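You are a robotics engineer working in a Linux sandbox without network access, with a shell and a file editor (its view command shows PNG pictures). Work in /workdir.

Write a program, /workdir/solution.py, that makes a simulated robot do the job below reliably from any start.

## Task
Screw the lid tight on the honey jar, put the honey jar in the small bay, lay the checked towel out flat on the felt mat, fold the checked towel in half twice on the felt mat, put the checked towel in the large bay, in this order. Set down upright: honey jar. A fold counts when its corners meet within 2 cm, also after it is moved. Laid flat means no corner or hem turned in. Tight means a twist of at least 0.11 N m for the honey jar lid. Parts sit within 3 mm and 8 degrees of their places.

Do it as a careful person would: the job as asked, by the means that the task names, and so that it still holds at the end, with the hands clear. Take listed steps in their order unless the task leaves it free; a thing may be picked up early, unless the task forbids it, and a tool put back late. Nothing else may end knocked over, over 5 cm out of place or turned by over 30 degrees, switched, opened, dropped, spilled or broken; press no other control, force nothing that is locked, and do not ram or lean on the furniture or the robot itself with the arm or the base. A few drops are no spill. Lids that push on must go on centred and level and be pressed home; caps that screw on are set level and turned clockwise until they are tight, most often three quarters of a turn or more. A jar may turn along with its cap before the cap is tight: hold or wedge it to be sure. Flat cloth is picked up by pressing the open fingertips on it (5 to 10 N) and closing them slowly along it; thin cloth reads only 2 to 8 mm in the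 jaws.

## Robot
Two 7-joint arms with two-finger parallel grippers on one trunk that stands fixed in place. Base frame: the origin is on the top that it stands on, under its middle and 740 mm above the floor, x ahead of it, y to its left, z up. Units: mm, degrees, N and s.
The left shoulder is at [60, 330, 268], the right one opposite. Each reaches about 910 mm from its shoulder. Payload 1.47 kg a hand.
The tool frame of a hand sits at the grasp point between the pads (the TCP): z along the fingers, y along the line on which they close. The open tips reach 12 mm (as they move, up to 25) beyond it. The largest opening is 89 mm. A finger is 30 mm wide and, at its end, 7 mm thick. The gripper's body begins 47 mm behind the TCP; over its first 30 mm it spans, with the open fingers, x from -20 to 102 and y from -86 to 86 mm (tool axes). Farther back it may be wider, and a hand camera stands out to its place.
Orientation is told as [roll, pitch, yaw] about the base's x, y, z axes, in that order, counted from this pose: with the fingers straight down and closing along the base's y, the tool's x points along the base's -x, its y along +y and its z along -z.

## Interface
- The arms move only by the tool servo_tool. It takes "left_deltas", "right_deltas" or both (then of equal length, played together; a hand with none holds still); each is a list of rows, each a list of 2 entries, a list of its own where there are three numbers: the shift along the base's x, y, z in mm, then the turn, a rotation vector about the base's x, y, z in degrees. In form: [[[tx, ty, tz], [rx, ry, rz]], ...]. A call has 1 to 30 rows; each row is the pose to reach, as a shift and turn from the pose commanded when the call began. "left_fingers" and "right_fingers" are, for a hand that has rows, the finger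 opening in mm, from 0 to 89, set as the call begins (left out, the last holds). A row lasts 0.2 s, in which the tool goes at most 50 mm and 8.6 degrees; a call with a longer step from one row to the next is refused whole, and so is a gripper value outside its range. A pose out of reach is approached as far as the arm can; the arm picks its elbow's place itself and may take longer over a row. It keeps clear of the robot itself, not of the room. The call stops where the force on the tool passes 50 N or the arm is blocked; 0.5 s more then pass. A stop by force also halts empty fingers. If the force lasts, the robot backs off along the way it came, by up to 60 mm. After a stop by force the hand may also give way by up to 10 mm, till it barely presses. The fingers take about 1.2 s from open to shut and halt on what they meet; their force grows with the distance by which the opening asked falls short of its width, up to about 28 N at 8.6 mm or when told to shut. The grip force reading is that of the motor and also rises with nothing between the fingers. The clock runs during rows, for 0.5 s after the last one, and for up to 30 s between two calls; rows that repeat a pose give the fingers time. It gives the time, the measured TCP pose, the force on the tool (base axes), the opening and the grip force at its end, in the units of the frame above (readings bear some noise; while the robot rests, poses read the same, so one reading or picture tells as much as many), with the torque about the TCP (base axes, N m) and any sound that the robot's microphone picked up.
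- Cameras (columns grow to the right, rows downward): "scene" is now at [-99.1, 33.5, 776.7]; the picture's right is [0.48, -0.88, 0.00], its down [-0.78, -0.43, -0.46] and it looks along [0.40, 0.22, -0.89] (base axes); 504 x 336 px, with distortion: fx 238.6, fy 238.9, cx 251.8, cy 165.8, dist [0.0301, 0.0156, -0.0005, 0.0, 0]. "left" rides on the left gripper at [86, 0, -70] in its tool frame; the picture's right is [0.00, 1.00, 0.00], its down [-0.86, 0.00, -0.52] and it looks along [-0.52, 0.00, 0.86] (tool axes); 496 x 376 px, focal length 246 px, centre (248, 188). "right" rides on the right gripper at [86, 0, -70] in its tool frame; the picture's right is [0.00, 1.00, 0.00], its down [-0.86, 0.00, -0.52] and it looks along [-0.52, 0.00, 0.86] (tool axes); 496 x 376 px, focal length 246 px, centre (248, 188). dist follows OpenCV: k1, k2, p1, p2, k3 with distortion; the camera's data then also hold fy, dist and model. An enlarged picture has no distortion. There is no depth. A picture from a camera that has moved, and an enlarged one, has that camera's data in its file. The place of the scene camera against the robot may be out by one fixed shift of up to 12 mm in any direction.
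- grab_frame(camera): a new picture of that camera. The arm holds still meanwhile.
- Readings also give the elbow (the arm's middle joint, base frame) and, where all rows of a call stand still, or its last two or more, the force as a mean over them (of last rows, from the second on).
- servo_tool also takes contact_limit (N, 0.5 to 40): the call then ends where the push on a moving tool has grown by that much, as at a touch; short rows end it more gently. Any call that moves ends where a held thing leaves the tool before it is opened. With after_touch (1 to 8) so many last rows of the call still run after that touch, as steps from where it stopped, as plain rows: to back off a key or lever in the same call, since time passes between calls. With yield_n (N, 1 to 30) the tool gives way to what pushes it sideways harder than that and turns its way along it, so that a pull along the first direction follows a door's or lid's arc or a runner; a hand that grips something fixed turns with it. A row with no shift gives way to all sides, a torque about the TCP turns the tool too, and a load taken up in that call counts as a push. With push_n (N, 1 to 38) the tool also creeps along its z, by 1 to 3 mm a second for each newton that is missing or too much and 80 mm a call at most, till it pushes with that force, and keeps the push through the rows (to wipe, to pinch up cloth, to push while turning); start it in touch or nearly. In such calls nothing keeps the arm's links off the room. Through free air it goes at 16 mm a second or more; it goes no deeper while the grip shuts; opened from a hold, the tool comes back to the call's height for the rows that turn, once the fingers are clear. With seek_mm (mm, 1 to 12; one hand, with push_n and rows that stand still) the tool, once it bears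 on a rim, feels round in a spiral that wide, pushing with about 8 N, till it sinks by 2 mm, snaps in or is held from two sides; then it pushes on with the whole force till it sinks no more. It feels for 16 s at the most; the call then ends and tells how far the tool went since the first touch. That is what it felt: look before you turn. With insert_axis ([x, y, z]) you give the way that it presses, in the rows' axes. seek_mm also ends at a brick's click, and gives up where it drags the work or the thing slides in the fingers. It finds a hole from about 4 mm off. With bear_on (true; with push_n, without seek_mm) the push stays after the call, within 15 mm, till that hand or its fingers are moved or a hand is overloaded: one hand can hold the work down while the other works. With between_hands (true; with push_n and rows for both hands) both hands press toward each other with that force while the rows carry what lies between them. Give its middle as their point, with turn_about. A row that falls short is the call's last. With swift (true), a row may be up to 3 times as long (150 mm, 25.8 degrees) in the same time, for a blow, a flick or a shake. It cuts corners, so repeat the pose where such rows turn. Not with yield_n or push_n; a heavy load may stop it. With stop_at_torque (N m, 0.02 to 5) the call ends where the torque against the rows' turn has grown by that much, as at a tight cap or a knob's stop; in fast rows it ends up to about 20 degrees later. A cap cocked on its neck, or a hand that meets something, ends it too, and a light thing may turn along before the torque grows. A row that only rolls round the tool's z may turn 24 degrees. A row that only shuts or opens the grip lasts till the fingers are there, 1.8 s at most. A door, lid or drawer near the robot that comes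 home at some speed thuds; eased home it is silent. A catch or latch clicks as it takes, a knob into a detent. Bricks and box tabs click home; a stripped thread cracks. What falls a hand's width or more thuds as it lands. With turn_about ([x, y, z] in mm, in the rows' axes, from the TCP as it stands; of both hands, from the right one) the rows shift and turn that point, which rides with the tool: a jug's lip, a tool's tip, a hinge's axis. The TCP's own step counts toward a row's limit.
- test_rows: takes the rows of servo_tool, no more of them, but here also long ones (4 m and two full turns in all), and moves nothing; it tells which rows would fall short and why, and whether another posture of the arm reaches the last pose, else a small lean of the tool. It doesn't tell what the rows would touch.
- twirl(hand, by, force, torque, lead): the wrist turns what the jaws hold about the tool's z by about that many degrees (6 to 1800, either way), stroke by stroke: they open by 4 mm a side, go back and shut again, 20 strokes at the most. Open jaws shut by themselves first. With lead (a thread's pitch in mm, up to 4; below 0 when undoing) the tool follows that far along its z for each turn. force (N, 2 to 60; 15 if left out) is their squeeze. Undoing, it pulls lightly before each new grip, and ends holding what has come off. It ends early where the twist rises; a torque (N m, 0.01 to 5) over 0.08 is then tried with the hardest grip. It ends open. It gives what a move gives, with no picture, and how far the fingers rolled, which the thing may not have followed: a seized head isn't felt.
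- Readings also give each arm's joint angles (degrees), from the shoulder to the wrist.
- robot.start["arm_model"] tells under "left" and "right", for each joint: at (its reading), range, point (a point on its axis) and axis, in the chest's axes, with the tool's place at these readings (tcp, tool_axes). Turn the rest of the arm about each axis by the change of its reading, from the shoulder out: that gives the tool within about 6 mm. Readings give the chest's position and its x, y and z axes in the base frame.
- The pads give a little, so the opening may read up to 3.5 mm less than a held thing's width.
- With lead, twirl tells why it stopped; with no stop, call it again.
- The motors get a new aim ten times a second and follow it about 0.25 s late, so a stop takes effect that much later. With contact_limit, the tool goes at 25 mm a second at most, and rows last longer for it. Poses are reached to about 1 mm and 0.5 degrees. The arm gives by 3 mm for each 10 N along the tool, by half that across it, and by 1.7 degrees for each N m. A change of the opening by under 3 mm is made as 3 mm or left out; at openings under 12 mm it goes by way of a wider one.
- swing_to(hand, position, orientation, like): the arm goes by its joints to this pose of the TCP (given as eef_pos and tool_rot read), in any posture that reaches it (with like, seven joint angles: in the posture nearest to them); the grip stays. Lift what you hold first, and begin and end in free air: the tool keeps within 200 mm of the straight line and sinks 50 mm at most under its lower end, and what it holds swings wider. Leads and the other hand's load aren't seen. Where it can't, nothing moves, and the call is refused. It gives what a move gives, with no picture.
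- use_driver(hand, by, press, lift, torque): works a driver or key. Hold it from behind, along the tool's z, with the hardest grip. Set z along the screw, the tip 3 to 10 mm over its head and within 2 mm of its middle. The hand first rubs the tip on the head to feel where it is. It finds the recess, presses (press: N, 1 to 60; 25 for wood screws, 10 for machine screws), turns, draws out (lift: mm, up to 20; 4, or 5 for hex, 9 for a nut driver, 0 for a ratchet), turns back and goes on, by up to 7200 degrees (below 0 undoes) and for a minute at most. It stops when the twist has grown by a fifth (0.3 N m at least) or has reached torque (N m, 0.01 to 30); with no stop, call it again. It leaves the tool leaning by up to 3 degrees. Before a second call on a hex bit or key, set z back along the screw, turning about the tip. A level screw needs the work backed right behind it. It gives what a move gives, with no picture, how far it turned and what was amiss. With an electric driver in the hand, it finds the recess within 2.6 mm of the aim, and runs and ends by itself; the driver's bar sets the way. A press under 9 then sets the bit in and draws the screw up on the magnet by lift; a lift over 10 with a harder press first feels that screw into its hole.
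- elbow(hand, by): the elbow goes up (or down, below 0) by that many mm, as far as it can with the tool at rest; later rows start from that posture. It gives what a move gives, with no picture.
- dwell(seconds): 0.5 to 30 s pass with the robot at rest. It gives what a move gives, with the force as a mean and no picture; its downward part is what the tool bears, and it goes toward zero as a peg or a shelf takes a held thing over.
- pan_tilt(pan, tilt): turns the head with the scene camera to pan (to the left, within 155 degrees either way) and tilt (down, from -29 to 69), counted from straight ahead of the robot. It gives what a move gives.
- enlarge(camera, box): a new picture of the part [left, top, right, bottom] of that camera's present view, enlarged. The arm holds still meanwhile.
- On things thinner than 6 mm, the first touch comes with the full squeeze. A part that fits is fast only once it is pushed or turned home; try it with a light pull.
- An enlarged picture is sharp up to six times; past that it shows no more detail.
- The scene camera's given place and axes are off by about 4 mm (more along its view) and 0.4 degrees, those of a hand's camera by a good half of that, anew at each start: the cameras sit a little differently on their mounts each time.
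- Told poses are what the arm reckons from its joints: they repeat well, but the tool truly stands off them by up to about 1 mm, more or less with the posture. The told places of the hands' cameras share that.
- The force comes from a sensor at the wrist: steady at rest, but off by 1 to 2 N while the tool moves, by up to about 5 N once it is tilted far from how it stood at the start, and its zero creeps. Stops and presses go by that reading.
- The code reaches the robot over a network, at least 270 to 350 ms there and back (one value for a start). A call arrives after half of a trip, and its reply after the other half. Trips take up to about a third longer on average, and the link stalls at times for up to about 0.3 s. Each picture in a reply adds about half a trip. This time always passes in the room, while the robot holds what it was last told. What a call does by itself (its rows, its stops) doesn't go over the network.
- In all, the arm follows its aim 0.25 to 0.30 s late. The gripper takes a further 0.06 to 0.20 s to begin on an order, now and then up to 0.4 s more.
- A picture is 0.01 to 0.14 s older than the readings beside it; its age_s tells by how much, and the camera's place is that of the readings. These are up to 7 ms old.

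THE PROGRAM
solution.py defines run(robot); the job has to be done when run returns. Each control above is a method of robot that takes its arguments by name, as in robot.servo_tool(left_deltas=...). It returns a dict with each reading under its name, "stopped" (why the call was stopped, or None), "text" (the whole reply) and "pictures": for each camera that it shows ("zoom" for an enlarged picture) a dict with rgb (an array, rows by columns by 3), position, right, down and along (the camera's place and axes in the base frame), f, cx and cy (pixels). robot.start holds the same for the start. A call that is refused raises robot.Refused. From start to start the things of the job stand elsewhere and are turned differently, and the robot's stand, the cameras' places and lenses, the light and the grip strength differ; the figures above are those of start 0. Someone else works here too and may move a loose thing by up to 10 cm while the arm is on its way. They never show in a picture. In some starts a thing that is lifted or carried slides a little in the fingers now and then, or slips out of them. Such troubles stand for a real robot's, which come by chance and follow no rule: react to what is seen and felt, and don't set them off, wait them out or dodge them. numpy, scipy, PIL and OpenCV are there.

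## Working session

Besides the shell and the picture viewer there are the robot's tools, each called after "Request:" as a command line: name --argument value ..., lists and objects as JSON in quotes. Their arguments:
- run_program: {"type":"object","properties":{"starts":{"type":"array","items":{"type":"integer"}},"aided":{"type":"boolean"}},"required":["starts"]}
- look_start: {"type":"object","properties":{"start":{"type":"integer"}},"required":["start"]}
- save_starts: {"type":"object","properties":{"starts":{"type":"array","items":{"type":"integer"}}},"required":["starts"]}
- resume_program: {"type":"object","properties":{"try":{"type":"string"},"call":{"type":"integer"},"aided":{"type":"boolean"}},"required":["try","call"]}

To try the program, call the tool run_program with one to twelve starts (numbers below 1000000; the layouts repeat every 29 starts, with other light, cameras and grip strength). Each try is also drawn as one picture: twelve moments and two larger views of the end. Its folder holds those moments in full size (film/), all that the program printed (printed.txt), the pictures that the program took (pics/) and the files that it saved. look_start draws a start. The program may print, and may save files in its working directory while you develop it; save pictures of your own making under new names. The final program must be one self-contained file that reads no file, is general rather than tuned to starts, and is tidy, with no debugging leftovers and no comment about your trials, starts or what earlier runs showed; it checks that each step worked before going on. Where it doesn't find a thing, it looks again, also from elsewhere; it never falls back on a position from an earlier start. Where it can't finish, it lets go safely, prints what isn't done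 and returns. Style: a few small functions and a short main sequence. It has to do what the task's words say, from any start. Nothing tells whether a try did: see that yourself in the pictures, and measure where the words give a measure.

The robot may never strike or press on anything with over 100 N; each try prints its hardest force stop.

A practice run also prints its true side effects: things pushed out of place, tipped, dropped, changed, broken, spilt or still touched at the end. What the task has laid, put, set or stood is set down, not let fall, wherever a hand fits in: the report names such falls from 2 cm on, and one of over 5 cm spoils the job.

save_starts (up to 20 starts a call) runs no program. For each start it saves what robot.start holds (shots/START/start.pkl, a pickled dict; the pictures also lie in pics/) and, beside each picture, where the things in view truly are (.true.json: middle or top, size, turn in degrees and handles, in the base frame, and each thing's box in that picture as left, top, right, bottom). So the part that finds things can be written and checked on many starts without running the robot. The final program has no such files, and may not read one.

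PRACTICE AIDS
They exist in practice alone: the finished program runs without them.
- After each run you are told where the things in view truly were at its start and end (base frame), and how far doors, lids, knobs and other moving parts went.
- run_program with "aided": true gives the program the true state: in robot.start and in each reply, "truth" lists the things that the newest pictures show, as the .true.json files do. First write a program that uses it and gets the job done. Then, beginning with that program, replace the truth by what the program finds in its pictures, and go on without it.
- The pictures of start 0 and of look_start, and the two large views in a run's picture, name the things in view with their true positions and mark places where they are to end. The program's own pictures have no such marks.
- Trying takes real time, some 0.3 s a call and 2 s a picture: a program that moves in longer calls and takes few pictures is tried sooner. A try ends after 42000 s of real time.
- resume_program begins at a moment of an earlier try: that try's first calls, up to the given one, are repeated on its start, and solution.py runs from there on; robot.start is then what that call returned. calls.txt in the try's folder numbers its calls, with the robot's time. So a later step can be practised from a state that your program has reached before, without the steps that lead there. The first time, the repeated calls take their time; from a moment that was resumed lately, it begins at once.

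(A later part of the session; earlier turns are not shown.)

```bash
cd /workdir; cat src/a_motion.py src/b_vision.py
```

```text
"""Close the honey jar, stow it, then spread, fold and stow the checked towel."""
import cv2
import numpy as np
from scipy.spatial.transform import Rotation

HANDS = ("left", "right")
OTHER = {"left": "right", "right": "left"}
SIDE = {"left": 1, "right": -1}
SHOULDER = {hand: np.array([60.0, 330.0 * SIDE[hand], 268.0]) for hand in HANDS}
UPPER_ARM, FOREARM, WRIST_OFFSET, HAND_LENGTH = 297.6, 351.0, 76.0, 247.0
FINGER_REACH, FINGER_HALF_WIDTH = 24.5, 15.0
FINGERS_DOWN = np.diag([-1.0, 1.0, -1.0])
AHEAD, LEFTWARD = np.eye(2)
OPEN = 89
PEDESTALS = [(SHOULDER[hand][:2], 67, 0, 340) for hand in HANDS] + [(np.array([15.0, 0.0]), 85, 0, 340)]
FINGER_IN_VIEW = np.array([[0, 376], [0, 325], [55, 305], [118, 216], [158, 216], [170, 275], [145, 376]])
FINGER_END_IN_VIEW = np.array([[102, 270], [126, 233], [139.5, 233], [145.5, 236], [155, 275]])

LID_WIDTH, LID_HEIGHT, LID_ON_JAR, JAR_HEIGHT = 49.0, 12.0, 65.5, 62.0
TOWEL_SIZE = (325.0, 452.0)
LAYER = 1.5
MAT_SIZE, MAT_TOP = (410.0, 550.0), 3.0
TRAY_SIZE, TRAY_HEIGHT, TRAY_FLOOR = (400.0, 244.0), 40.0, 6.0
TRAY_DIVIDER, SMALL_BAY, LARGE_BAY = 107.0, 152.0, -45.0


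class Trouble(Exception):
    """A step did not work."""


# ---------------------------------------------------------------- poses
# A pose is [x, y, z, tilt about x, tilt about y, yaw]: the hand points down,
# turns by the yaw, and is then tilted by that rotation vector.

def unit(v):
    return np.asarray(v, float) / max(np.linalg.norm(v), 1e-9)


def heading(v):
    return np.degrees(np.arctan2(v[1], v[0]))


def direction(angle):
    return np.array([np.cos(np.radians(angle)), np.sin(np.radians(angle))])


def bearing(hand, point):
    return heading(np.asarray(point[:2]) - SHOULDER[hand][:2])


def radius(hand, point):
    return np.linalg.norm(np.asarray(point[:2]) - SHOULDER[hand][:2])


def rotation(pose):
    tilt = Rotation.from_rotvec([pose[3], pose[4], 0], degrees=True)
    return tilt * Rotation.from_euler("z", pose[5], degrees=True)


def tool_axes(pose):
    return rotation(pose).as_matrix() @ FINGERS_DOWN


def as_pose(point, turn, about):
    """The pose for this rotation, with the yaw counted nearest to `about`."""
    up = turn.apply([0, 0, 1])
    tilt = Rotation.from_rotvec(unit(np.cross([0, 0, 1], up)) * np.arccos(np.clip(up[2], -1, 1)))
    yaw = heading((tilt.inv() * turn).apply([1, 0, 0]))
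    return np.array([*point, *tilt.as_rotvec(degrees=True)[:2], about + (yaw - about + 180) % 360 - 180])


def swivel(pose, pivot, target, turn=(0, 0, 0)):
    """The pose turned about the pivot by a rotation vector, and shifted so that the pivot comes to the target."""
    spin = Rotation.from_rotvec(turn, degrees=True)
    return as_pose(target + spin.apply(pose[:3] - pivot), spin * rotation(pose), pose[5] + turn[2])


def placed(pose, xy=None, z=None):
    """The pose moved to another place or height, turned as before."""
    pose = np.array(pose, float)
    if xy is not None:
        pose[:2] = xy[:2]
    if z is not None:
        pose[2] = z
    return pose


def across(v):
    return np.array([-v[1], v[0]])


def yaw_along(line, about):
    """The yaw nearest to `about` at which the fingers close across the line."""
    return about + (heading(line) - about + 90) % 180 - 90


def reach(hand, point, yaw, axis=None, lean=0):
    """A pose at the point, tilted about the axis no further from `lean` than the arm needs.

    The wrist must be neither too near the shoulder nor too far from it, and the
    elbow must stay ahead of the wall behind the robot.
    """
    out = np.append(direction(bearing(hand, point)), 0)
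    axis = np.array([out[1], -out[0], 0]) if axis is None else np.append(axis[:2], 0)
    angles = np.arange(-60.0, 61.0)
    along = Rotation.from_rotvec(np.outer(angles, axis), degrees=True).apply([0, 0, -1])
    offset = out - (along @ out)[:, None] * along
    offset /= np.linalg.norm(offset, axis=1, keepdims=True)
    wrist = np.asarray(point) - HAND_LENGTH * along - WRIST_OFFSET * offset - SHOULDER[hand]
    span, level = np.linalg.norm(wrist, axis=1), np.hypot(wrist[:, 0], wrist[:, 1])
    bend = np.arccos(np.clip((UPPER_ARM**2 + span**2 - FOREARM**2) / (2 * UPPER_ARM * span), -1, 1))
    rise = np.arctan2(wrist[:, 2], level) + bend
    elbow_x = SHOULDER[hand][0] + UPPER_ARM * np.cos(rise) * wrist[:, 0] / np.maximum(level, 1)
    strain = np.maximum(0, 165 - span) + np.maximum(0, span - 620) + np.maximum(0, -55 - elbow_x)
    strain += np.maximum(0, 100 - wrist @ out)
    angle = angles[np.argmin(strain + 0.05 * np.abs(angles - lean))]
    return np.array([*point, *(angle * axis[:2]), yaw], float)


def touching_point(pose):
    """Where on the finger ends, in the tool's axes, a hand in this pose bears on the table."""
    slant = np.clip(tool_axes(pose)[2, 0] / 0.3, -1, 1)
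    return np.array([-0.6 * FINGER_HALF_WIDTH * slant, 0, FINGER_REACH])


def tip_offset(pose, point=None):
    """From the TCP to that point of the finger ends, taken at their lowest height."""
    axes = tool_axes(pose)
    offset = axes @ (touching_point(pose) if point is None else point)
    offset[2] = FINGER_REACH * axes[2, 2] - FINGER_HALF_WIDTH * abs(axes[2, 0])
    return offset


def tips_at(pose, xy, z, point=None):
    """The pose shifted so that the finger ends come to this place and height."""
    return np.append(np.append(xy, z) - tip_offset(pose, point), pose[3:])


def leaning(xy, toward, lean, yaw, z=MAT_TOP + LAYER):
    """The pose with the wrist leaning that way, in which the lower corners of the finger ends come to this place."""
    pose = np.array([0, 0, 0, *(lean * across(toward)), yaw], float)
    return tips_at(pose, xy, z, [-FINGER_HALF_WIDTH * np.sign(tool_axes(pose)[2, 0]), 0, FINGER_REACH])


# ---------------------------------------------------------------- the robot

class Rig:
    """The robot with its latest readings, moved by absolute poses."""

    def __init__(self, robot):
        self.robot = robot
        self.state = dict(robot.start)
        self.taken = {}  # hand: the pose in which it took the jar or the lid
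        self.pinched = {}  # hand: the point of its finger ends that holds the towel
        self.camera_shifts = {hand: [] for hand in HANDS}

    def call(self, name, **args):
        try:
            reply = getattr(self.robot, name)(**args)
        except self.robot.Refused as refusal:
            raise Trouble(f"{name} was refused: {refusal}")
        self.state.update(reply)
        return reply

    def read(self, hand, name):
        return np.array(self.state[f"{hand}_{name}"], float)

    def width(self, hand):
        return self.state[f"{hand}_gripper_width"]

    def pose(self, hand):
        point = self.read(hand, "eef_pos")
        wound = bearing(hand, point) + 180 + SIDE[hand] * self.read(hand, "joint angles")[6]
        return as_pose(point, Rotation.from_euler("xyz", self.read(hand, "tool_rot"), degrees=True), wound)

    def move(self, ways, fingers=None, step=45, turn=8, rest=0, may_stop=False, **options):
        """Take each hand through its list of poses, in step with the other."""
        rows = {hand: [self.pose(hand)] for hand in ways}
        for goals in zip(*ways.values()):
            gaps = [goal - rows[hand][-1] for hand, goal in zip(ways, goals)]
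            count = max(max(np.linalg.norm(g[:3]) / step, np.linalg.norm(g[3:]) / turn) for g in gaps)
            for hand, goal in zip(ways, goals):
                rows[hand] += list(np.linspace(rows[hand][-1], goal, int(count) + 2)[1:])
        for hand in ways:
            rows[hand] += rows[hand][-1:] * rest
        for first in range(0, len(next(iter(rows.values()))) - 1, 30):
            args = {f"{hand}_fingers": width for hand, width in (fingers or {}).items()}
            for hand in ways:
                base, *poses = rows[hand][first:first + 31]
                args[f"{hand}_deltas"] = [self.row(base, pose) for pose in poses]
            stopped = self.call("servo_tool", **args, **options)["stopped"]
            if stopped and not may_stop:
                raise Trouble(stopped)
            if stopped:
                return stopped
        return None

    @staticmethod
    def row(base, pose):
        turn = (rotation(pose) * rotation(base).inv()).as_rotvec(degrees=True)
        return [(pose[:3] - base[:3]).tolist(), turn.tolist()]

    def go(self, hand, *poses, fingers=None, **options):
        return self.move({hand: poses}, None if fingers is None else {hand: fingers}, **options)

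    def grip(self, hands, width, rows=1, **options):
        """Set the opening with the hands at rest."""
        for hand in hands:
            options[f"{hand}_deltas"] = [[[0, 0, 0], [0, 0, 0]]] * rows
            options[f"{hand}_fingers"] = width
        self.call("servo_tool", **options)

    def swing(self, hand, pose, like=None):
        """Go to the pose by the joints, ending with the elbow up unless told otherwise."""
        angle = bearing(hand, pose)
        like = like or [-SIDE[hand] * angle, 0, 0, 130, 0, 60, SIDE[hand] * (pose[5] - angle - 180)]
        reply = self.call("swing_to", hand=hand, position=pose[:3].tolist(), like=[float(a) for a in like],
                          orientation=rotation(pose).as_euler("xyz", degrees=True).tolist())
        if reply["stopped"]:
            raise Trouble(reply["stopped"])

    def picture(self, hand):
        """What the hand's camera sees, with the camera's place set right by the sight of the fingers."""
        picture = self.call("grab_frame", camera=hand)["pictures"][hand]
        shifts = self.camera_shifts[hand]
        if self.width(hand) > OPEN - 1.5 and len(shifts) < 5:
            shifts.append(camera_shift(picture))
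        error = np.median(shifts or [[0, 0, 0]], axis=0) @ np.array([picture[axis] for axis in ("right", "down", "along")])
        fingers = [FINGER_IN_VIEW, FINGER_IN_VIEW * [-1, 1] + [picture["rgb"].shape[1], 0]]
        return dict(picture, position=picture["position"] + error, fingers=fingers)

    def overview(self):
        """The table between the arms, as the head sees it."""
        self.call("pan_tilt", pan=0, tilt=60)
        return dict(self.call("enlarge", camera="scene", box=[156, 102, 348, 230])["pictures"]["zoom"], fingers=[])
# ---------------------------------------------------------------- seeing

def colour_cast(rgb):
    """How much too warm the picture is, judged by its coolest parts: the table and the mat."""
    pixels = cv2.blur(np.float32(rgb), (5, 5))[::3, ::3]
    pixels = pixels[pixels[..., 1] > 60] + 8
    return np.percentile(np.log(pixels[:, 0] / pixels[:, 1]), 10) + 0.22 if len(pixels) else 0.0


def camera_shift(picture):
    """How far a hand's camera sits off its told place, in its own axes, judged by the open fingers."""
    corner, size, play, zoom, depth = np.array([100, 221]), np.array([63, 46]), 16, 4, 112
    shape = np.zeros(size[::-1] * zoom, np.float32)
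    cv2.fillPoly(shape, [np.int32((FINGER_END_IN_VIEW - corner) * zoom)], -1)
    light = np.log(np.minimum(np.float32(picture["rgb"]).max(-1), 100) + 10)
    (left, top), (right, bottom) = corner - play, corner + size + play
    due = FINGER_END_IN_VIEW[1:3].mean(0) - [picture["cx"], picture["cy"]]
    seen = []
    for side in (light, light[:, ::-1]):
        match = cv2.matchTemplate(cv2.resize(side[top:bottom, left:right], None, fx=zoom, fy=zoom), shape, cv2.TM_CCOEFF_NORMED)
        seen.append(due + np.array(cv2.minMaxLoc(match)[3]) / zoom - play)
    middle = np.array([seen[0][0] - seen[1][0], seen[0][1] + seen[1][1], 2 * picture["f"]]) / (seen[0][0] + seen[1][0])
    return (np.array([0, due[1], picture["f"]]) - due[0] * middle) * depth / picture["f"]


class View:
    """A picture redrawn as a map of one level: rows along x, columns along y."""

    def __init__(self, picture, centre, half, z, step=1.0):
        self.step, self.origin = step, np.asarray(centre[:2], float) - half
        self.z, self.camera = z, np.asarray(picture["position"])
        rows, columns = np.mgrid[:int(2 * half / step), :int(2 * half / step)]
        self.xy = self.origin + step * np.stack([rows, columns], -1)
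        ray = np.dstack([self.xy, np.full(rows.shape, z)]) - picture["position"]
        depth = np.maximum(ray @ picture["along"], 1)
        u = np.float32(ray @ picture["right"] / depth * picture["f"] + picture["cx"] - 0.5)
        v = np.float32(ray @ picture["down"] / depth * picture["f"] + picture["cy"] - 0.5)
        clear = np.full(picture["rgb"].shape[:2], 255, np.uint8)
        for finger in picture["fingers"]:
            cv2.fillPoly(clear, [finger], 0)
        self.seen = cv2.remap(clear, u, v, cv2.INTER_LINEAR) == 255
        self.rgb = cv2.remap(np.float32(picture["rgb"]), u, v, cv2.INTER_LINEAR, borderMode=cv2.BORDER_REPLICATE)
        logs = np.log(cv2.GaussianBlur(self.rgb, (0, 0), 1.0 / step) + 8)
        cast = colour_cast(picture["rgb"])
        self.red = logs[..., 0] - logs[..., 1] - cast
        self.blue = logs[..., 2] - logs[..., 1] + 0.6 * cast

    def outline(self, mask):
        """The points round the largest patch of the mask, or None."""
        contours, _ = cv2.findContours(np.uint8(mask), cv2.RETR_EXTERNAL, cv2.CHAIN_APPROX_NONE)
        if not contours:
            return None
        return self.origin + self.step * max(contours, key=cv2.contourArea)[:, 0, ::-1]

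    def opened(self, mask, size):
        """The mask without what is narrower than the size."""
        brush = np.ones((round(size / self.step) | 1,) * 2, np.uint8)
        return cv2.morphologyEx(np.uint8(mask), cv2.MORPH_OPEN, brush) > 0

    def within(self, polygon):
        mask = np.zeros(self.seen.shape, np.uint8)
        cv2.fillConvexPoly(mask, np.int32(np.round((polygon - self.origin) / self.step))[:, ::-1], 1)
        return mask > 0

    def sight(self, height):
        """Where the camera's lines of sight to the map pass that height."""
        return self.xy + (self.camera[:2] - self.xy) * (height - self.z) / (self.camera[2] - self.z)

    def behind(self, columns):
        """What is seen through upright columns, each given by its middle, radius, bottom and top."""
        mask = np.zeros(self.seen.shape, bool)
        for centre, size, bottom, top in columns:
            low, high = self.sight(bottom), self.sight(min(top, self.camera[2] - 1))
            share = ((centre - low) * (high - low)).sum(-1) / np.maximum(((high - low) ** 2).sum(-1), 1e-6)
            mask |= np.linalg.norm(low + np.clip(share, 0, 1)[..., None] * (high - low) - centre, axis=-1) < size
        return mask

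    def mean_round(self, layer, size):
        brush = cv2.getStructuringElement(cv2.MORPH_ELLIPSE, (round(size / self.step) | 1,) * 2)
        return cv2.filter2D(np.float32(layer), -1, brush / brush.sum())


class Box:
    """A rectangle on the table, its first axis pointing away from the robot, its second to the left."""

    def __init__(self, points):
        corners = cv2.boxPoints(cv2.minAreaRect(np.float32(points))).astype(float)
        ahead = max(np.roll(corners, 1, 0) - corners, key=lambda side: unit(side)[0])
        self.axes = np.array([unit(ahead), direction(heading(ahead) + 90)])
        self.centre = corners.mean(0)
        self.size = np.ptp(corners @ self.axes.T, axis=0)

    def at(self, ahead, left):
        return self.centre + np.array([ahead, left]) @ self.axes

    def corners(self):
        return [self.at(*self.size / 2 * [ahead, left]) for ahead in (1, -1) for left in (1, -1)]

    def local(self, points):
        return (np.asarray(points)[..., :2] - self.centre) @ self.axes.T

    def measures(self, size, slack):
        return np.abs(np.sort(self.size) - np.sort(size)).max() < slack


class Table:
    """Where the mat and the tray are, and how far ahead the table ends."""

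    def __init__(self, mat, tray):
        self.mat, self.tray = mat, tray
        self.edge = mat.at(MAT_SIZE[0] / 2 + 30, 0)[0]


def lid_match(picture, near, half, z):
    """How well a gold circle of the lid's size shows at this height, and the middle of its top."""
    view = View(picture, near, half + 35, z, 0.5 if half < 150 else 1.0)
    smooth = cv2.GaussianBlur(view.rgb, (0, 0), 0.6 / view.step)
    dx, dy = np.gradient(smooth, view.step, axis=(0, 1))
    edge = ((dx + 1j * dy) ** 2).sum(-1) / ((dx**2 + dy**2).sum(-1) + 60)
    span = np.arange(-30, 30.1, view.step)
    spoke = span[:, None] + 1j * span
    ring = np.exp(-0.5 * ((np.abs(spoke) - LID_WIDTH / 2) / 0.6) ** 2)
    ring = ring / ring.sum() * np.exp(2j * np.angle(spoke))
    roundness = cv2.filter2D(edge.real, -1, ring.real) + cv2.filter2D(edge.imag, -1, ring.imag)
    roundness *= view.mean_round((view.red > -0.1) & (view.red < 0.3), 40) > 0.75
    best = np.unravel_index(roundness.argmax(), roundness.shape)
    return roundness[best], np.append(view.xy[best], z)


def find_lid(picture, near, half, levels=(LID_HEIGHT, LID_ON_JAR)):
    """The middle of the lid's top, at the level where it shows best, or None."""
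    score, top = max((lid_match(picture, near, half, z) for z in levels), key=lambda match: match[0] - match[1][2] / 900)
    return top if score > 0.62 else None


def find_jar(picture, near, half, lid=None):
    """Roughly the middle of the standing jar, open or closed, or None. A lid elsewhere is left out."""
    filled, crowded = [], []
    for z in (6, 22, 38, 54):
        view = View(picture, near, half + 60, z, 1.0 if half < 150 else 2.0)
        warm = np.clip((view.red + 0.17) / 0.16, 0, 1) * (view.seen & ~view.behind(PEDESTALS + lid_column(lid)))
        filled.append(view.mean_round(warm * table_area(view), 48))
        crowded.append(view.mean_round(np.maximum(warm, ~view.seen), 110))
    score = np.min(filled, 0) * (np.mean(crowded, 0) < 0.55)
    best = np.unravel_index(score.argmax(), score.shape)
    summit = (score > score[best] - 0.08) & (np.linalg.norm(view.xy - view.xy[best], axis=-1) < 25)
    return view.xy[summit].mean(0) if score[best] > 0.6 else None


def lid_column(top):
    return [] if top is None else [(top[:2], LID_WIDTH / 2 + 7, top[2] - LID_HEIGHT - 4, top[2] + 4)]


def table_area(view, known=()):
    """Where the table and the mat lie, with all that is on them. Points known to be on the table count in."""
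    bare = view.opened(view.seen & (view.red < -0.08) & (view.rgb[..., 1] > 50), 12)
    _, labels, stats, _ = cv2.connectedComponentsWithStats(np.uint8(bare))
    wide = bare & (stats[labels, cv2.CC_STAT_AREA] * view.step**2 > 4000)
    points = np.float32(np.vstack([view.xy[wide], *known]))
    return view.within(cv2.convexHull(points)[:, 0]) if len(points) else wide


def find_mat(picture):
    view = View(picture, picture["position"], 750, MAT_TOP, 1.5)
    outline = view.outline(view.opened(view.seen & (view.red < -0.08) & (view.blue < -0.07), 10))
    mat = None if outline is None else Box(outline)
    return mat if mat and mat.measures(MAT_SIZE, 25) else None


def find_tray(picture):
    """The tray's rim, with its first axis pointing to the end that has the small bay."""
    view = View(picture, picture["position"], 500, TRAY_HEIGHT)
    outline = view.outline(view.opened(view.seen & table_area(view) & (view.red > 0) & (view.blue < -0.2), 9))
    tray = None if outline is None else Box(outline)
    if not tray or not tray.measures(TRAY_SIZE, 14):
        return None
    if tray.size[1] > tray.size[0]:
        tray.axes = np.array([tray.axes[1], -tray.axes[0]])
    along, across = np.moveaxis(tray.local(view.xy), -1, 0)
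    ridges = np.abs(np.dstack(np.gradient(cv2.GaussianBlur(view.rgb[..., 1], (0, 0), 2))) @ tray.axes[0])
    ends = [ridges[(np.abs(along - end * TRAY_DIVIDER) < 20) & (np.abs(across) < 80)].mean() for end in (1, -1)]
    tray.axes *= np.sign(ends[0] - ends[1])
    return tray


def find_towel(picture, table, near, half, z=MAT_TOP):
    """The towel's outline on the table, or None."""
    view = View(picture, near, half, z, 1.0 if half < 250 else 1.5)
    cloth = view.seen & table_area(view, table.mat.corners()) & (view.red > -0.06) & ~view.behind(PEDESTALS)
    for height in (0, TRAY_HEIGHT / 2, TRAY_HEIGHT):
        cloth &= (np.abs(table.tray.local(view.sight(height))) > np.array(TRAY_SIZE) / 2 + 10).any(-1)
    _, labels = cv2.connectedComponents(np.uint8(view.opened(cloth, 3)))
    striped = np.bincount(labels[cloth & (view.red > 0.3)], minlength=labels.max() + 1) * view.step**2 > 150
    return view.outline(striped[labels] & (labels > 0))


def sides_from(outline, toward, start, end):
    """The outline's furthest point that way, and its stretches between these distances from it."""
    ring = np.roll(outline, -np.argmax(outline @ toward), axis=0)
    sides = []
    for way in (ring, ring[::-1]):
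        gone = np.maximum.accumulate(np.linalg.norm(way - ring[0], axis=1))
        sides.append(way[(gone >= min(start, gone[-1] / 2)) & (gone <= end)])
    return ring[0], sides


def tip_of(outline, toward):
    """The outline's furthest point that way, and the directions of the two sides that leave it."""
    tip, sides = sides_from(outline, toward, 20, 60)
    return tip, [unit(side[-1] - tip) for side in sides]


def corner_of(outline, toward):
    """Where the two sides at the outline's furthest point that way meet, and how much cloth is missing there."""
    tip, sides = sides_from(outline, toward, 50, 110)
    normals = np.array([across(unit(side[-1] - side[0])) for side in sides])
    if abs(np.linalg.det(normals)) < 0.7:
        return tip, 100.0
    corner = np.linalg.solve(normals, [normal @ side.mean(0) for normal, side in zip(normals, sides)])
    return corner, np.linalg.norm(outline - corner, axis=1).min()


def upper_flap(picture, outline):
    """Of the two flaps of a towel laid down by its diagonal: the hand on the upper one's side, and its tip."""
    flaps = {hand: tip_of(outline, np.array([1, 0.5 * SIDE[hand]])) for hand in HANDS}
    left, right = flaps["left"][0], flaps["right"][0]
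    shorter, longer = sorted((left, right), key=lambda tip: tip[0])
    between = outline[(outline[:, 1] < left[1]) & (outline[:, 1] > right[1]) & (outline[:, 0] > shorter[0] - 120)]
    notch = between[between[:, 0].argmin()] if len(between) else shorter
    if left[1] - right[1] < 80 or longer[0] - shorter[0] > 70 or shorter[0] - notch[0] < 15:
        return ("left" if longer[1] > 0 else "right"), longer
    slope = np.dstack(np.gradient(View(picture, notch - [48, 0], 32, MAT_TOP).red))
    strength = np.linalg.norm(slope, axis=-1) + 1e-9
    # Where the flaps overlap, the stripes run along the hems of the upper one.
    agreement = lambda hand: sum((strength**2 * np.exp(-(slope @ side / strength / 0.2) ** 2)).sum() for side in flaps[hand][1])
    hand = max(HANDS, key=agreement)
    return hand, flaps[hand][0]


def cloth_ahead(picture, point, outward, lines):
    """How far the cloth seems to reach out beyond the point, at its level, along lines that far aside."""
    view = View(picture, point, 45, point[2], 0.5)
    cloth = view.opened((view.red > -0.05) & (view.rgb[..., 0] > 55), 2)
    ahead, aside = ((view.xy - point[:2]) @ axis for axis in (outward, across(outward)))
    return min(ahead[cloth & (np.abs(aside - line) < 3)].max(initial=-45) for line in lines)


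def area(outline):
    return cv2.contourArea(np.float32(outline))
```

```bash
cd /workdir; cat src/c_moves.py src/e_cloth.py src/h_main.py
```

```text
# ---------------------------------------------------------------- getting about

CLEAR_HEIGHT = 140


def withdraw(rig, hand):
    """Draw the hand back along its fingers until it is above the things on the table."""
    pose = rig.pose(hand)
    back = -tool_axes(pose)[:, 2]
    if pose[2] < CLEAR_HEIGHT - 10:
        rig.go(hand, pose + np.append(back * (CLEAR_HEIGHT - pose[2]) / max(back[2], 0.7), [0, 0, 0]))


def travel(rig, hand, pose):
    """Bring the empty hand, wide open, to a pose above the table."""
    withdraw(rig, hand)
    gap = pose - rig.pose(hand)
    if np.linalg.norm(gap[:3]) < 200 and np.linalg.norm(gap[3:]) < 50:
        rig.go(hand, pose, fingers=OPEN)
        return
    rig.swing(hand, pose)
    if rig.width(hand) < OPEN - 2:
        rig.grip([hand], OPEN)


def park(rig, hand):
    point = [340, 580 * SIDE[hand], 250]
    if np.linalg.norm(rig.pose(hand)[:3] - point) > 20:
        travel(rig, hand, reach(hand, point, bearing(hand, point) + 180))


def look(rig, hand, xy, z, yaw=None):
    travel(rig, hand, reach(hand, [*xy[:2], z], bearing(hand, xy) + 180 if yaw is None else yaw))
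    return rig.picture(hand)


def search(rig, hand, name, finder, viewpoints):
    """Look from one viewpoint after another until the finder sees the thing."""
    for x, y, z, yaw in viewpoints:
        found = finder(look(rig, hand, (x, y), z, yaw))
        if found is not None:
            return found
    raise Trouble(f"the {name} was not found")


def lower(rig, hand, pose, force):
    """Go gently to the pose or to the first touch, and tell the height reached."""
    rig.go(hand, pose, contact_limit=force, may_stop=True)
    return rig.pose(hand)[2]


def survey(rig):
    """Find the mat and the tray."""
    park(rig, "right")
    mat = search(rig, "left", "felt mat", find_mat,
                 [(440, 160, 430, 180), (400, 60, 430, 180), (460, 260, 430, 180), (330, 0, 430, 130)])
    return Table(mat, locate_tray(rig, mat.at(10, 425)))


def locate_tray(rig, near):
    shifts = [(120, 0, 400, 180), (160, -60, 430, 180), (60, 60, 400, 230), (100, -150, 430, 150)]
    return search(rig, "left", "tray", find_tray, np.add(shifts, [*near, 0, 0]))
# ---------------------------------------------------------------- handling cloth

PINCH_OPENING, PINCH_FORCE, PAD_INSET = 44, 7, 12
TIP_MIDDLE = np.array([0, 0, FINGER_REACH])
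LANE = 320
VARIANT = {}


def see_towel(rig, table):
    """The outline of the whole towel, seen from high above the mat."""
    park(rig, "right")
    shifts = [(140, -40, 410, 180), (150, -200, 430, 170), (60, 60, 410, 200)]
    finder = lambda picture: find_towel(picture, table, table.mat.at(0, -100), 550)
    return search(rig, "left", "towel", finder, np.add(shifts, [*table.mat.centre, 0, 0]))


def see_tip(rig, hand, table, near, toward):
    """Hover by the towel's furthest point that way until it is seen close to the hand; give the outline there."""
    for _ in range(5):
        spot = near + direction(bearing(hand, near)) * max(30, 290 - radius(hand, near))
        spot = np.maximum(spot * [1, SIDE[hand]], [230, -220]) * [1, SIDE[hand]]
        outline = find_towel(look(rig, hand, spot, 220), table, near, 190)
        tip = near - 110 * unit(toward) if outline is None else tip_of(outline, toward)[0]
        if np.linalg.norm(tip - near) < 75:
            return outline
        near = tip
    raise Trouble("no corner of the towel was found")


def holding(hand, point, yaw, pinched=None, axis=None):
    """A pose with the finger ends at the point, turned to the yaw as far as the wrist allows."""
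    yaw = np.clip(yaw, bearing(hand, point) + 15, bearing(hand, point) + 345)
    return tips_at(reach(hand, np.add(point, [0, 0, FINGER_REACH]), yaw, axis), point[:2], point[2], pinched)


def pinching(hand, xy, closing, about=None):
    """The pose in which both finger ends lie on cloth at this place and close that way."""
    yaw = yaw_along(across(closing), bearing(hand, xy) + 180 if about is None else about)
    return holding(hand, [*xy, MAT_TOP + LAYER], yaw, axis=closing)


def tips(rig, hand):
    pose = rig.pose(hand)
    return pose[:3] + tip_offset(pose, rig.pinched[hand])


def between_tips(rig):
    return (tips(rig, "left") + tips(rig, "right")) / 2


def span_of(rig):
    return np.linalg.norm(tips(rig, "left") - tips(rig, "right"))


def press(rig, hand, low, opening, force):
    """Come down from above with this opening and bear on the cloth."""
    if np.linalg.norm(low[:2] - rig.pose(hand)[:2]) > 200:
        travel(rig, hand, placed(low, z=CLEAR_HEIGHT))
    rig.go(hand, placed(low, z=low[2] + 75), fingers=opening)
    rig.go(hand, low, step=30)
    rig.grip([hand], opening, rows=3, push_n=force)


def rise(rig, hands, by):
    """Raise the hands, also past the stop that comes when cloth slides out of them."""
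    goals = {hand: [rig.pose(hand) + [0, 0, by, 0, 0, 0]] for hand in hands}
    if rig.move(goals, step=25, may_stop=True):
        rig.move(goals, step=25, may_stop=True)


def nip(rig, hand):
    """Close the fingers along the cloth that they bear on; tell whether it then hangs on."""
    rig.grip([hand], 0, rows=2, push_n=PINCH_FORCE)
    rise(rig, [hand], 14)
    rig.pinched[hand] = touching_point(rig.pose(hand))
    if rig.width(hand) < 1.3:
        release(rig, [hand])
    return hand in rig.pinched


def pinch(rig, hand, low, opening=PINCH_OPENING):
    press(rig, hand, low, opening, PINCH_FORCE)
    return nip(rig, hand)


def release(rig, hands, opening=PINCH_OPENING):
    rig.grip(hands, opening, rows=3)
    rise(rig, hands, 45)
    for hand in hands:
        rig.pinched.pop(hand, None)


def slip_off(rig, hands):
    """Open a little and draw the fingers back along themselves, so that the cloth stays as it lies."""
    rig.grip(hands, 22, rows=3)
    goals = {hand: [rig.pose(hand) - [*(75 * tool_axes(rig.pose(hand))[:, 2]), 0, 0, 0]] for hand in hands}
    if rig.move(goals, step=20, may_stop=True):
        rig.move(goals, step=20, may_stop=True)
    for hand in hands:
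        del rig.pinched[hand]


def pinch_tip(rig, hand, table, near, toward, ridge):
    """Take hold of the towel's furthest point that way.

    The fingers close along one of its sides, since cloth that is pushed on the bias
    shears instead of buckling; a narrow tip is taken across.
    """
    for attempt in range(4):
        near, sides = tip_of(see_tip(rig, hand, table, near, toward), toward)
        opening = PINCH_OPENING + 6 * attempt
        closing, other = sorted(sides, key=lambda side: abs(side @ ridge))
        spot = near + closing * (opening / 2 + 9) + across(closing) * np.sign(across(closing) @ other) * PAD_INSET
        if closing @ other > 0.55 and attempt % 2 == 0:
            closing, spot = across(unit(closing + other)), near + 30 * unit(closing + other)
        if pinch(rig, hand, pinching(hand, spot, closing), opening):
            return
    raise Trouble("the towel's corner could not be pinched")


def check_pinches(rig):
    for hand in rig.pinched:
        if rig.width(hand) < 0.7:
            raise Trouble(f"the towel slipped from the {hand} hand")


def carry(rig, ways, turn=0, **options):
    """Take the finger ends of each hand through its points, turning the hands meanwhile."""
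    poses = {}
    for hand, points in ways.items():
        corners = np.array([tips(rig, hand), *points], float)
        shares = np.linspace(0, 1, 3 * len(points) + 1)[1:]
        path = np.stack([np.interp(shares, np.linspace(0, 1, len(corners)), column) for column in corners.T], -1)
        yaw = rig.pose(hand)[5]
        poses[hand] = [holding(hand, point, yaw + turn * share, rig.pinched[hand]) for point, share in zip(path, shares)]
    rig.move(poses, **options)
    check_pinches(rig)


def carry_edge(rig, middles, span, **options):
    """Carry the cloth with the hands side by side, the point between them passing through the middles."""
    turn = 90 - heading(tips(rig, "left") - tips(rig, "right"))
    ways = {hand: [np.add(middle, [0, SIDE[hand] * span / 2, 0]) for middle in middles] for hand in HANDS}
    carry(rig, ways, turn, **options)


def shift_pair(rig, middles, turn=0, **options):
    """Move both hands as one, the point between their finger ends passing through the middles."""
    shares = np.linspace(0, turn, len(middles) + 1)[1:]
    rig.move({hand: [swivel(rig.pose(hand), between_tips(rig), middle, [0, 0, share]) for middle, share in zip(middles, shares)]
              for hand in HANDS}, **options)
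    check_pinches(rig)


def hang_between(rig, middle, most):
    """Lift the cloth with both hands and draw them apart until it is taut; tell how far apart they got."""
    carry_edge(rig, [middle], min(span_of(rig), most) - 12)
    more = np.array([0, (most - span_of(rig)) / 2, 0, 0, 0, 0])
    rig.move({hand: [rig.pose(hand) + SIDE[hand] * more] for hand in HANDS}, contact_limit=2.5, may_stop=True)
    check_pinches(rig)
    print("span", span_of(rig))
    return span_of(rig)


def drop_end(rig, hand):
    carry(rig, {hand: [[*tips(rig, hand)[:2], 25]]})
    release(rig, [hand])
# ---------------------------------------------------------------- the job

def let_go(rig):
    """Put down whatever the hands hold, and raise them."""
    for hand in list(rig.taken):
        if holds_jar(rig, hand):
            withdraw(rig, hand)
            start, here = rig.taken[hand], rig.pose(hand)
            rig.go(hand, placed(here, z=165), placed(start, [400, (here[1] + start[1]) / 2], 165), placed(start, z=165))
            set_down(rig, hand, "jar", start)
    rig.taken.clear()
    for hand in [hand for hand in rig.pinched if rig.width(hand) < 0.7]:
        release(rig, [hand])
        park(rig, hand)
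    if len(rig.pinched) == 2:
        carry_edge(rig, [[LANE, 60, 300], [LANE, 60, 60]], max(span_of(rig) - 40, 130))
    for hand in rig.pinched if len(rig.pinched) == 1 else []:
        park(rig, OTHER[hand])
        carry(rig, {hand: [[*tips(rig, hand)[:2], 330], [LANE, 60, 450], [LANE, 60, 60]]})
    if rig.pinched:
        release(rig, list(rig.pinched))
    for hand in HANDS:
        open_up(rig, hand)


def keep_trying(rig, tries, step, *args):
    """Do a step; after trouble let go and begin it anew."""
    for left in reversed(range(tries)):
        try:
            return step(rig, *args)
        except Trouble as trouble:
            print(f"{step.__name__}: {trouble}")
            let_go(rig)
            if not left:
                raise


def fold_and_stow(rig, table):
    strip = fold_lengthwise(rig, table, spread(rig, table))
    clamp_packet(rig, table, fold_across(rig, table, strip))
    lay_in_bay(rig, table.tray)
```

```bash
cd /workdir; cat src/g_fold.py
```

```text
# ---------------------------------------------------------------- folding and stowing the towel

STRIP_SIZE, PACKET_SIZE = (TOWEL_SIZE[0] / 2, TOWEL_SIZE[1]), (TOWEL_SIZE[0] / 2, TOWEL_SIZE[1] / 2)
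CLAMP_OPENING, CLAMP_ASIDE = 70, 15


def see_side(rig, hand, table, near, outward, height, yaw, level=MAT_TOP):
    """The middle of the towel's side that faces outward, the way it truly faces, and the outline."""
    outline = find_towel(look(rig, hand, near, height, yaw), table, near, 1.3 * height + 40, level)
    if outline is None:
        raise Trouble("the towel was not where it had been")
    ends = [outline[np.argmax(outline @ (0.6 * outward + way * across(outward)))] for way in (1, -1)]
    middle, outward = sum(ends) / 2, across(unit(ends[1] - ends[0]))
    close = outline[(np.abs((outline - middle) @ across(outward)) < 25) & ((outline - middle) @ outward > -45)]
    if not len(close):
        raise Trouble("the towel's side is not straight")
    print("side", ends)
    return middle + outward * np.median((close - middle) @ outward), outward, outline


def check_size(rig, table, size, name):
    outline = see_towel(rig, table)
    box = Box(outline)
    print(name, box.centre, box.size, area(outline) / box.size.prod())
    if not box.measures(np.add(size, 11), 19):
        raise Trouble(f"the {name} fold is not even")
    return box


def fold_lengthwise(rig, table, corners):
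    """Lift the towel by the middles of its short sides, so that the halves hang together, and lay it down again."""
    for hand in HANDS:
        middle, yaw = (corners[1, SIDE[hand]] + corners[-1, SIDE[hand]]) / 2, 180 + 90 * SIDE[hand]
        middle, outward, _ = see_side(rig, hand, table, middle, SIDE[hand] * LEFTWARD, 160, yaw)
        if not pinch(rig, hand, pinching(hand, middle - PAD_INSET * outward, across(outward), yaw)):
            raise Trouble("the towel's side could not be pinched")
    x, y, _ = between_tips(rig)
    span = hang_between(rig, [x, y, 180], span_of(rig) + 8) - 3
    carry_edge(rig, [[table.edge + 45, y, 180], [table.edge + 45, y, 50]], span)
    carry_edge(rig, [[table.edge - 130, y, 30], [table.edge - 200, y, MAT_TOP + 5]], span, step=25)
    release(rig, HANDS, 30)
    return check_size(rig, table, STRIP_SIZE, "first")


def pinch_from_near(rig, low, opening=PINCH_OPENING):
    """Pinch with the right hand, which comes in from the robot's side, past the left one."""
    if np.linalg.norm(low[:3] - rig.pose("right")[:3]) > 100:
        travel(rig, "right", low + [-60, -120, 120, 0, 0, 0])
        rig.go("right", low + [-25, 0, 75, 0, 0, 0], fingers=opening)
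    return pinch(rig, "right", low, opening)


def grip_ridge(rig, hem, outward):
    """Close the left hand on the open end of the ridge and bring it level; tell whether both layers came along."""
    grasp = leaning(hem - VARIANT.get("inset", 8) * outward, outward, 30, 180 + heading(outward), VARIANT.get("tip", 11))
    rig.go("left", placed(grasp, z=grasp[2] + 50), grasp, step=25, fingers=OPEN)
    rig.picture("left")
    rig.grip(["left"], 0)
    rig.pinched["left"] = TIP_MIDDLE
    level = swivel(rig.pose("left"), tips(rig, "left"), tips(rig, "left"), [*(-12 * across(outward)), 0])
    rig.go("left", tips_at(level, tips(rig, "left")[:2], tips(rig, "right")[2] - VARIANT.get("sag", 4), TIP_MIDDLE), step=10, turn=4)
    beneath = cloth_ahead(rig.picture("left"), tips(rig, "left") + [*(15 * outward), 0], outward, (-6, 0, 6))
    print("beneath", beneath, rig.width("left"), rig.width("right"))
    return beneath < 21 and rig.width("left") > 1.3


def hold_middle(rig, table, strip):
    """Take the strip by its middle. Lifting the crease raises a ridge in both layers, right across to the hems."""
    hem, outward, outline = see_side(rig, "left", table, strip.at(strip.size[0] / 2 - 20, 0), AHEAD, 230, 180, 5)
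    hem -= VARIANT.get("bias", 0) * across(outward)
    depth = ((hem - outline[np.abs((outline - hem) @ across(outward)) < 25]) @ outward).max()
    rig.go("left", leaning(hem + 20 * outward, outward, 30, 180 + heading(outward), 100))
    spots = [hem - (depth - VARIANT.get("over", 8) - more) * outward for more in (0, 4, 8)]
    if not any(pinch_from_near(rig, pinching("right", spot, across(outward), 360), VARIANT.get("wide", 60)) for spot in spots):
        raise Trouble("the strip's crease could not be pinched")
    rise(rig, ["right"], VARIANT.get("lift", 42) - tips(rig, "right")[2])
    rig.picture("left")
    if not grip_ridge(rig, hem, outward):
        raise Trouble("the strip's hems could not be gripped")


def fold_across(rig, table, strip):
    """Lift the strip by its middle and lay it down doubled, with the new crease to the left."""
    hold_middle(rig, table, strip)
    apart = unit((tips(rig, "right") - tips(rig, "left"))[:2])
    rig.go("right", rig.pose("right") + [*(15 * apart), 0, 0, 0, 0], contact_limit=VARIANT.get("taut", 1.5), may_stop=True)
    x, y, _ = between_tips(rig)
    sag = VARIANT.get("sag", 4)
    shift_pair(rig, [[x, y, 235 - sag / 2]], step=25)
    x, end = table.edge - 160, max(200, table.mat.centre[1] - 45)
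    shift_pair(rig, [[x, end - 300, 225 - sag / 2]], -heading(-apart), step=30, rest=5)
    rig.picture("left")
    for back, z, slope, slant in ((200, 135, 60, 0), (90, 40, 20, 0), (0, 20, 0, 1)):
        lag = {"left": sag * direction(slope), "right": 0}
        rig.move({hand: [swivel(rig.pose(hand), tips(rig, hand), [tips(rig, hand)[0], *([end - back, z] - lag[hand] * np.ones(2))],
                                [-slant * {"left": 45, "right": 15}[hand], 0, 0])] for hand in HANDS}, step=18, turn=6)
    check_pinches(rig)
    slip_off(rig, HANDS)
    rig.go("right", rig.pose("right") + [-30, -150, 50, 0, 0, 0])
    packet = check_size(rig, table, PACKET_SIZE, "second")
    look(rig, "left", packet.at(packet.size[0] / 2 + 10, -packet.size[1] / 2 + 40), 130, 180)
    return packet


def scooping(xy, outward, z):
    """The slanted pose, open toward the cloth, in which the lower finger ends at this place and height."""
    pose = np.array([0, 0, 0, *(52 * across(outward)), 90 + heading(outward)])
    axes = tool_axes(pose)
    finger = [0, np.sign(axes[:2, 1] @ outward) * (CLAMP_OPENING / 2 + 7), FINGER_REACH - 7]
    return pose + np.append([*xy, z] - axes @ finger, [0, 0, 0])


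def pinch_crease_end(rig, corner, outward):
    """Pinch the packet's corner where all its layers join."""
    inward = across(outward) * -1
    for opening in VARIANT.get("openings", (32, 44, 56)):
        low = leaning(corner + 9 * inward - (opening / 2 - 8) * outward, -inward, 22, 360 + heading(inward))
        if pinch_from_near(rig, low, opening):
            return
    raise Trouble("the folded towel's corner could not be pinched")


def clamp_packet(rig, table, packet):
    """Take all four layers flat between the left pads, while the right hand raises the crease by one end."""
    crease, outward, outline = see_side(rig, "left", table, packet.at(0, packet.size[1] / 2 - 20), LEFTWARD, 170, 180, 9)
    spot = crease - CLAMP_ASIDE * across(outward)
    rig.go("left", scooping(spot + 70 * outward, outward, 90), fingers=CLAMP_OPENING)
    pinch_crease_end(rig, tip_of(outline, 0.8 * outward + across(outward))[0], outward)
    pinched = rig.pose("right")
    rig.go("right", pinched + [*(-10 * outward), 46, 0, 0, 0], step=20)
    check_pinches(rig)
    rig.go("left", scooping(spot + 30 * outward, outward, MAT_TOP + 10))
    rig.picture("left")
    rig.go("left", *(scooping(spot - inset * outward, outward, MAT_TOP + 3) for inset in (-15, VARIANT.get("depth", 32))), step=12)
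    rig.go("right", placed(pinched, z=pinched[2] + 5), step=15)
    slip_off(rig, ["right"])
    rig.go("right", rig.pose("right") + [-30, -150, 50, 0, 0, 0])
    park(rig, "right")
    rig.grip(["left"], 0)
    rig.picture("left")
    rig.pinched["left"] = TIP_MIDDLE
    print("clamp", rig.width("left"))
    start = tips(rig, "left")[:2]
    carry(rig, {"left": [[*(start - inset * outward), z] for inset, z in ((10, 90), (60, 190), (80, 290))]}, step=30)


def lay_in_bay(rig, tray):
    """Lay the hanging towel in the large bay, drawing it over the near wall, which keeps its layers together."""
    wall, turn = -TRAY_SIZE[0] / 2, VARIANT.get("turn", -90)
    path = [[*tray.at(wall + ahead, CLAMP_ASIDE * turn / 90), z]
            for ahead, z in ((-30, 275), (-30, 220), (10, 208), (70, 168), (180, 70), (240, 20))]
    yaw = 180 + turn + heading(tray.axes[0])
    rig.swing("left", holding("left", path[0], yaw, TIP_MIDDLE))
    rig.call("dwell", seconds=1.5)
    rig.picture("left")
    rig.go("left", *(holding("left", point, yaw, TIP_MIDDLE) for point in path[1:]), step=20)
    check_pinches(rig)
    rig.picture("left")
    slip_off(rig, ["left"])
    look(rig, "left", tray.at(LARGE_BAY + 80, 0), 240, 180)
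    print("laid")
```

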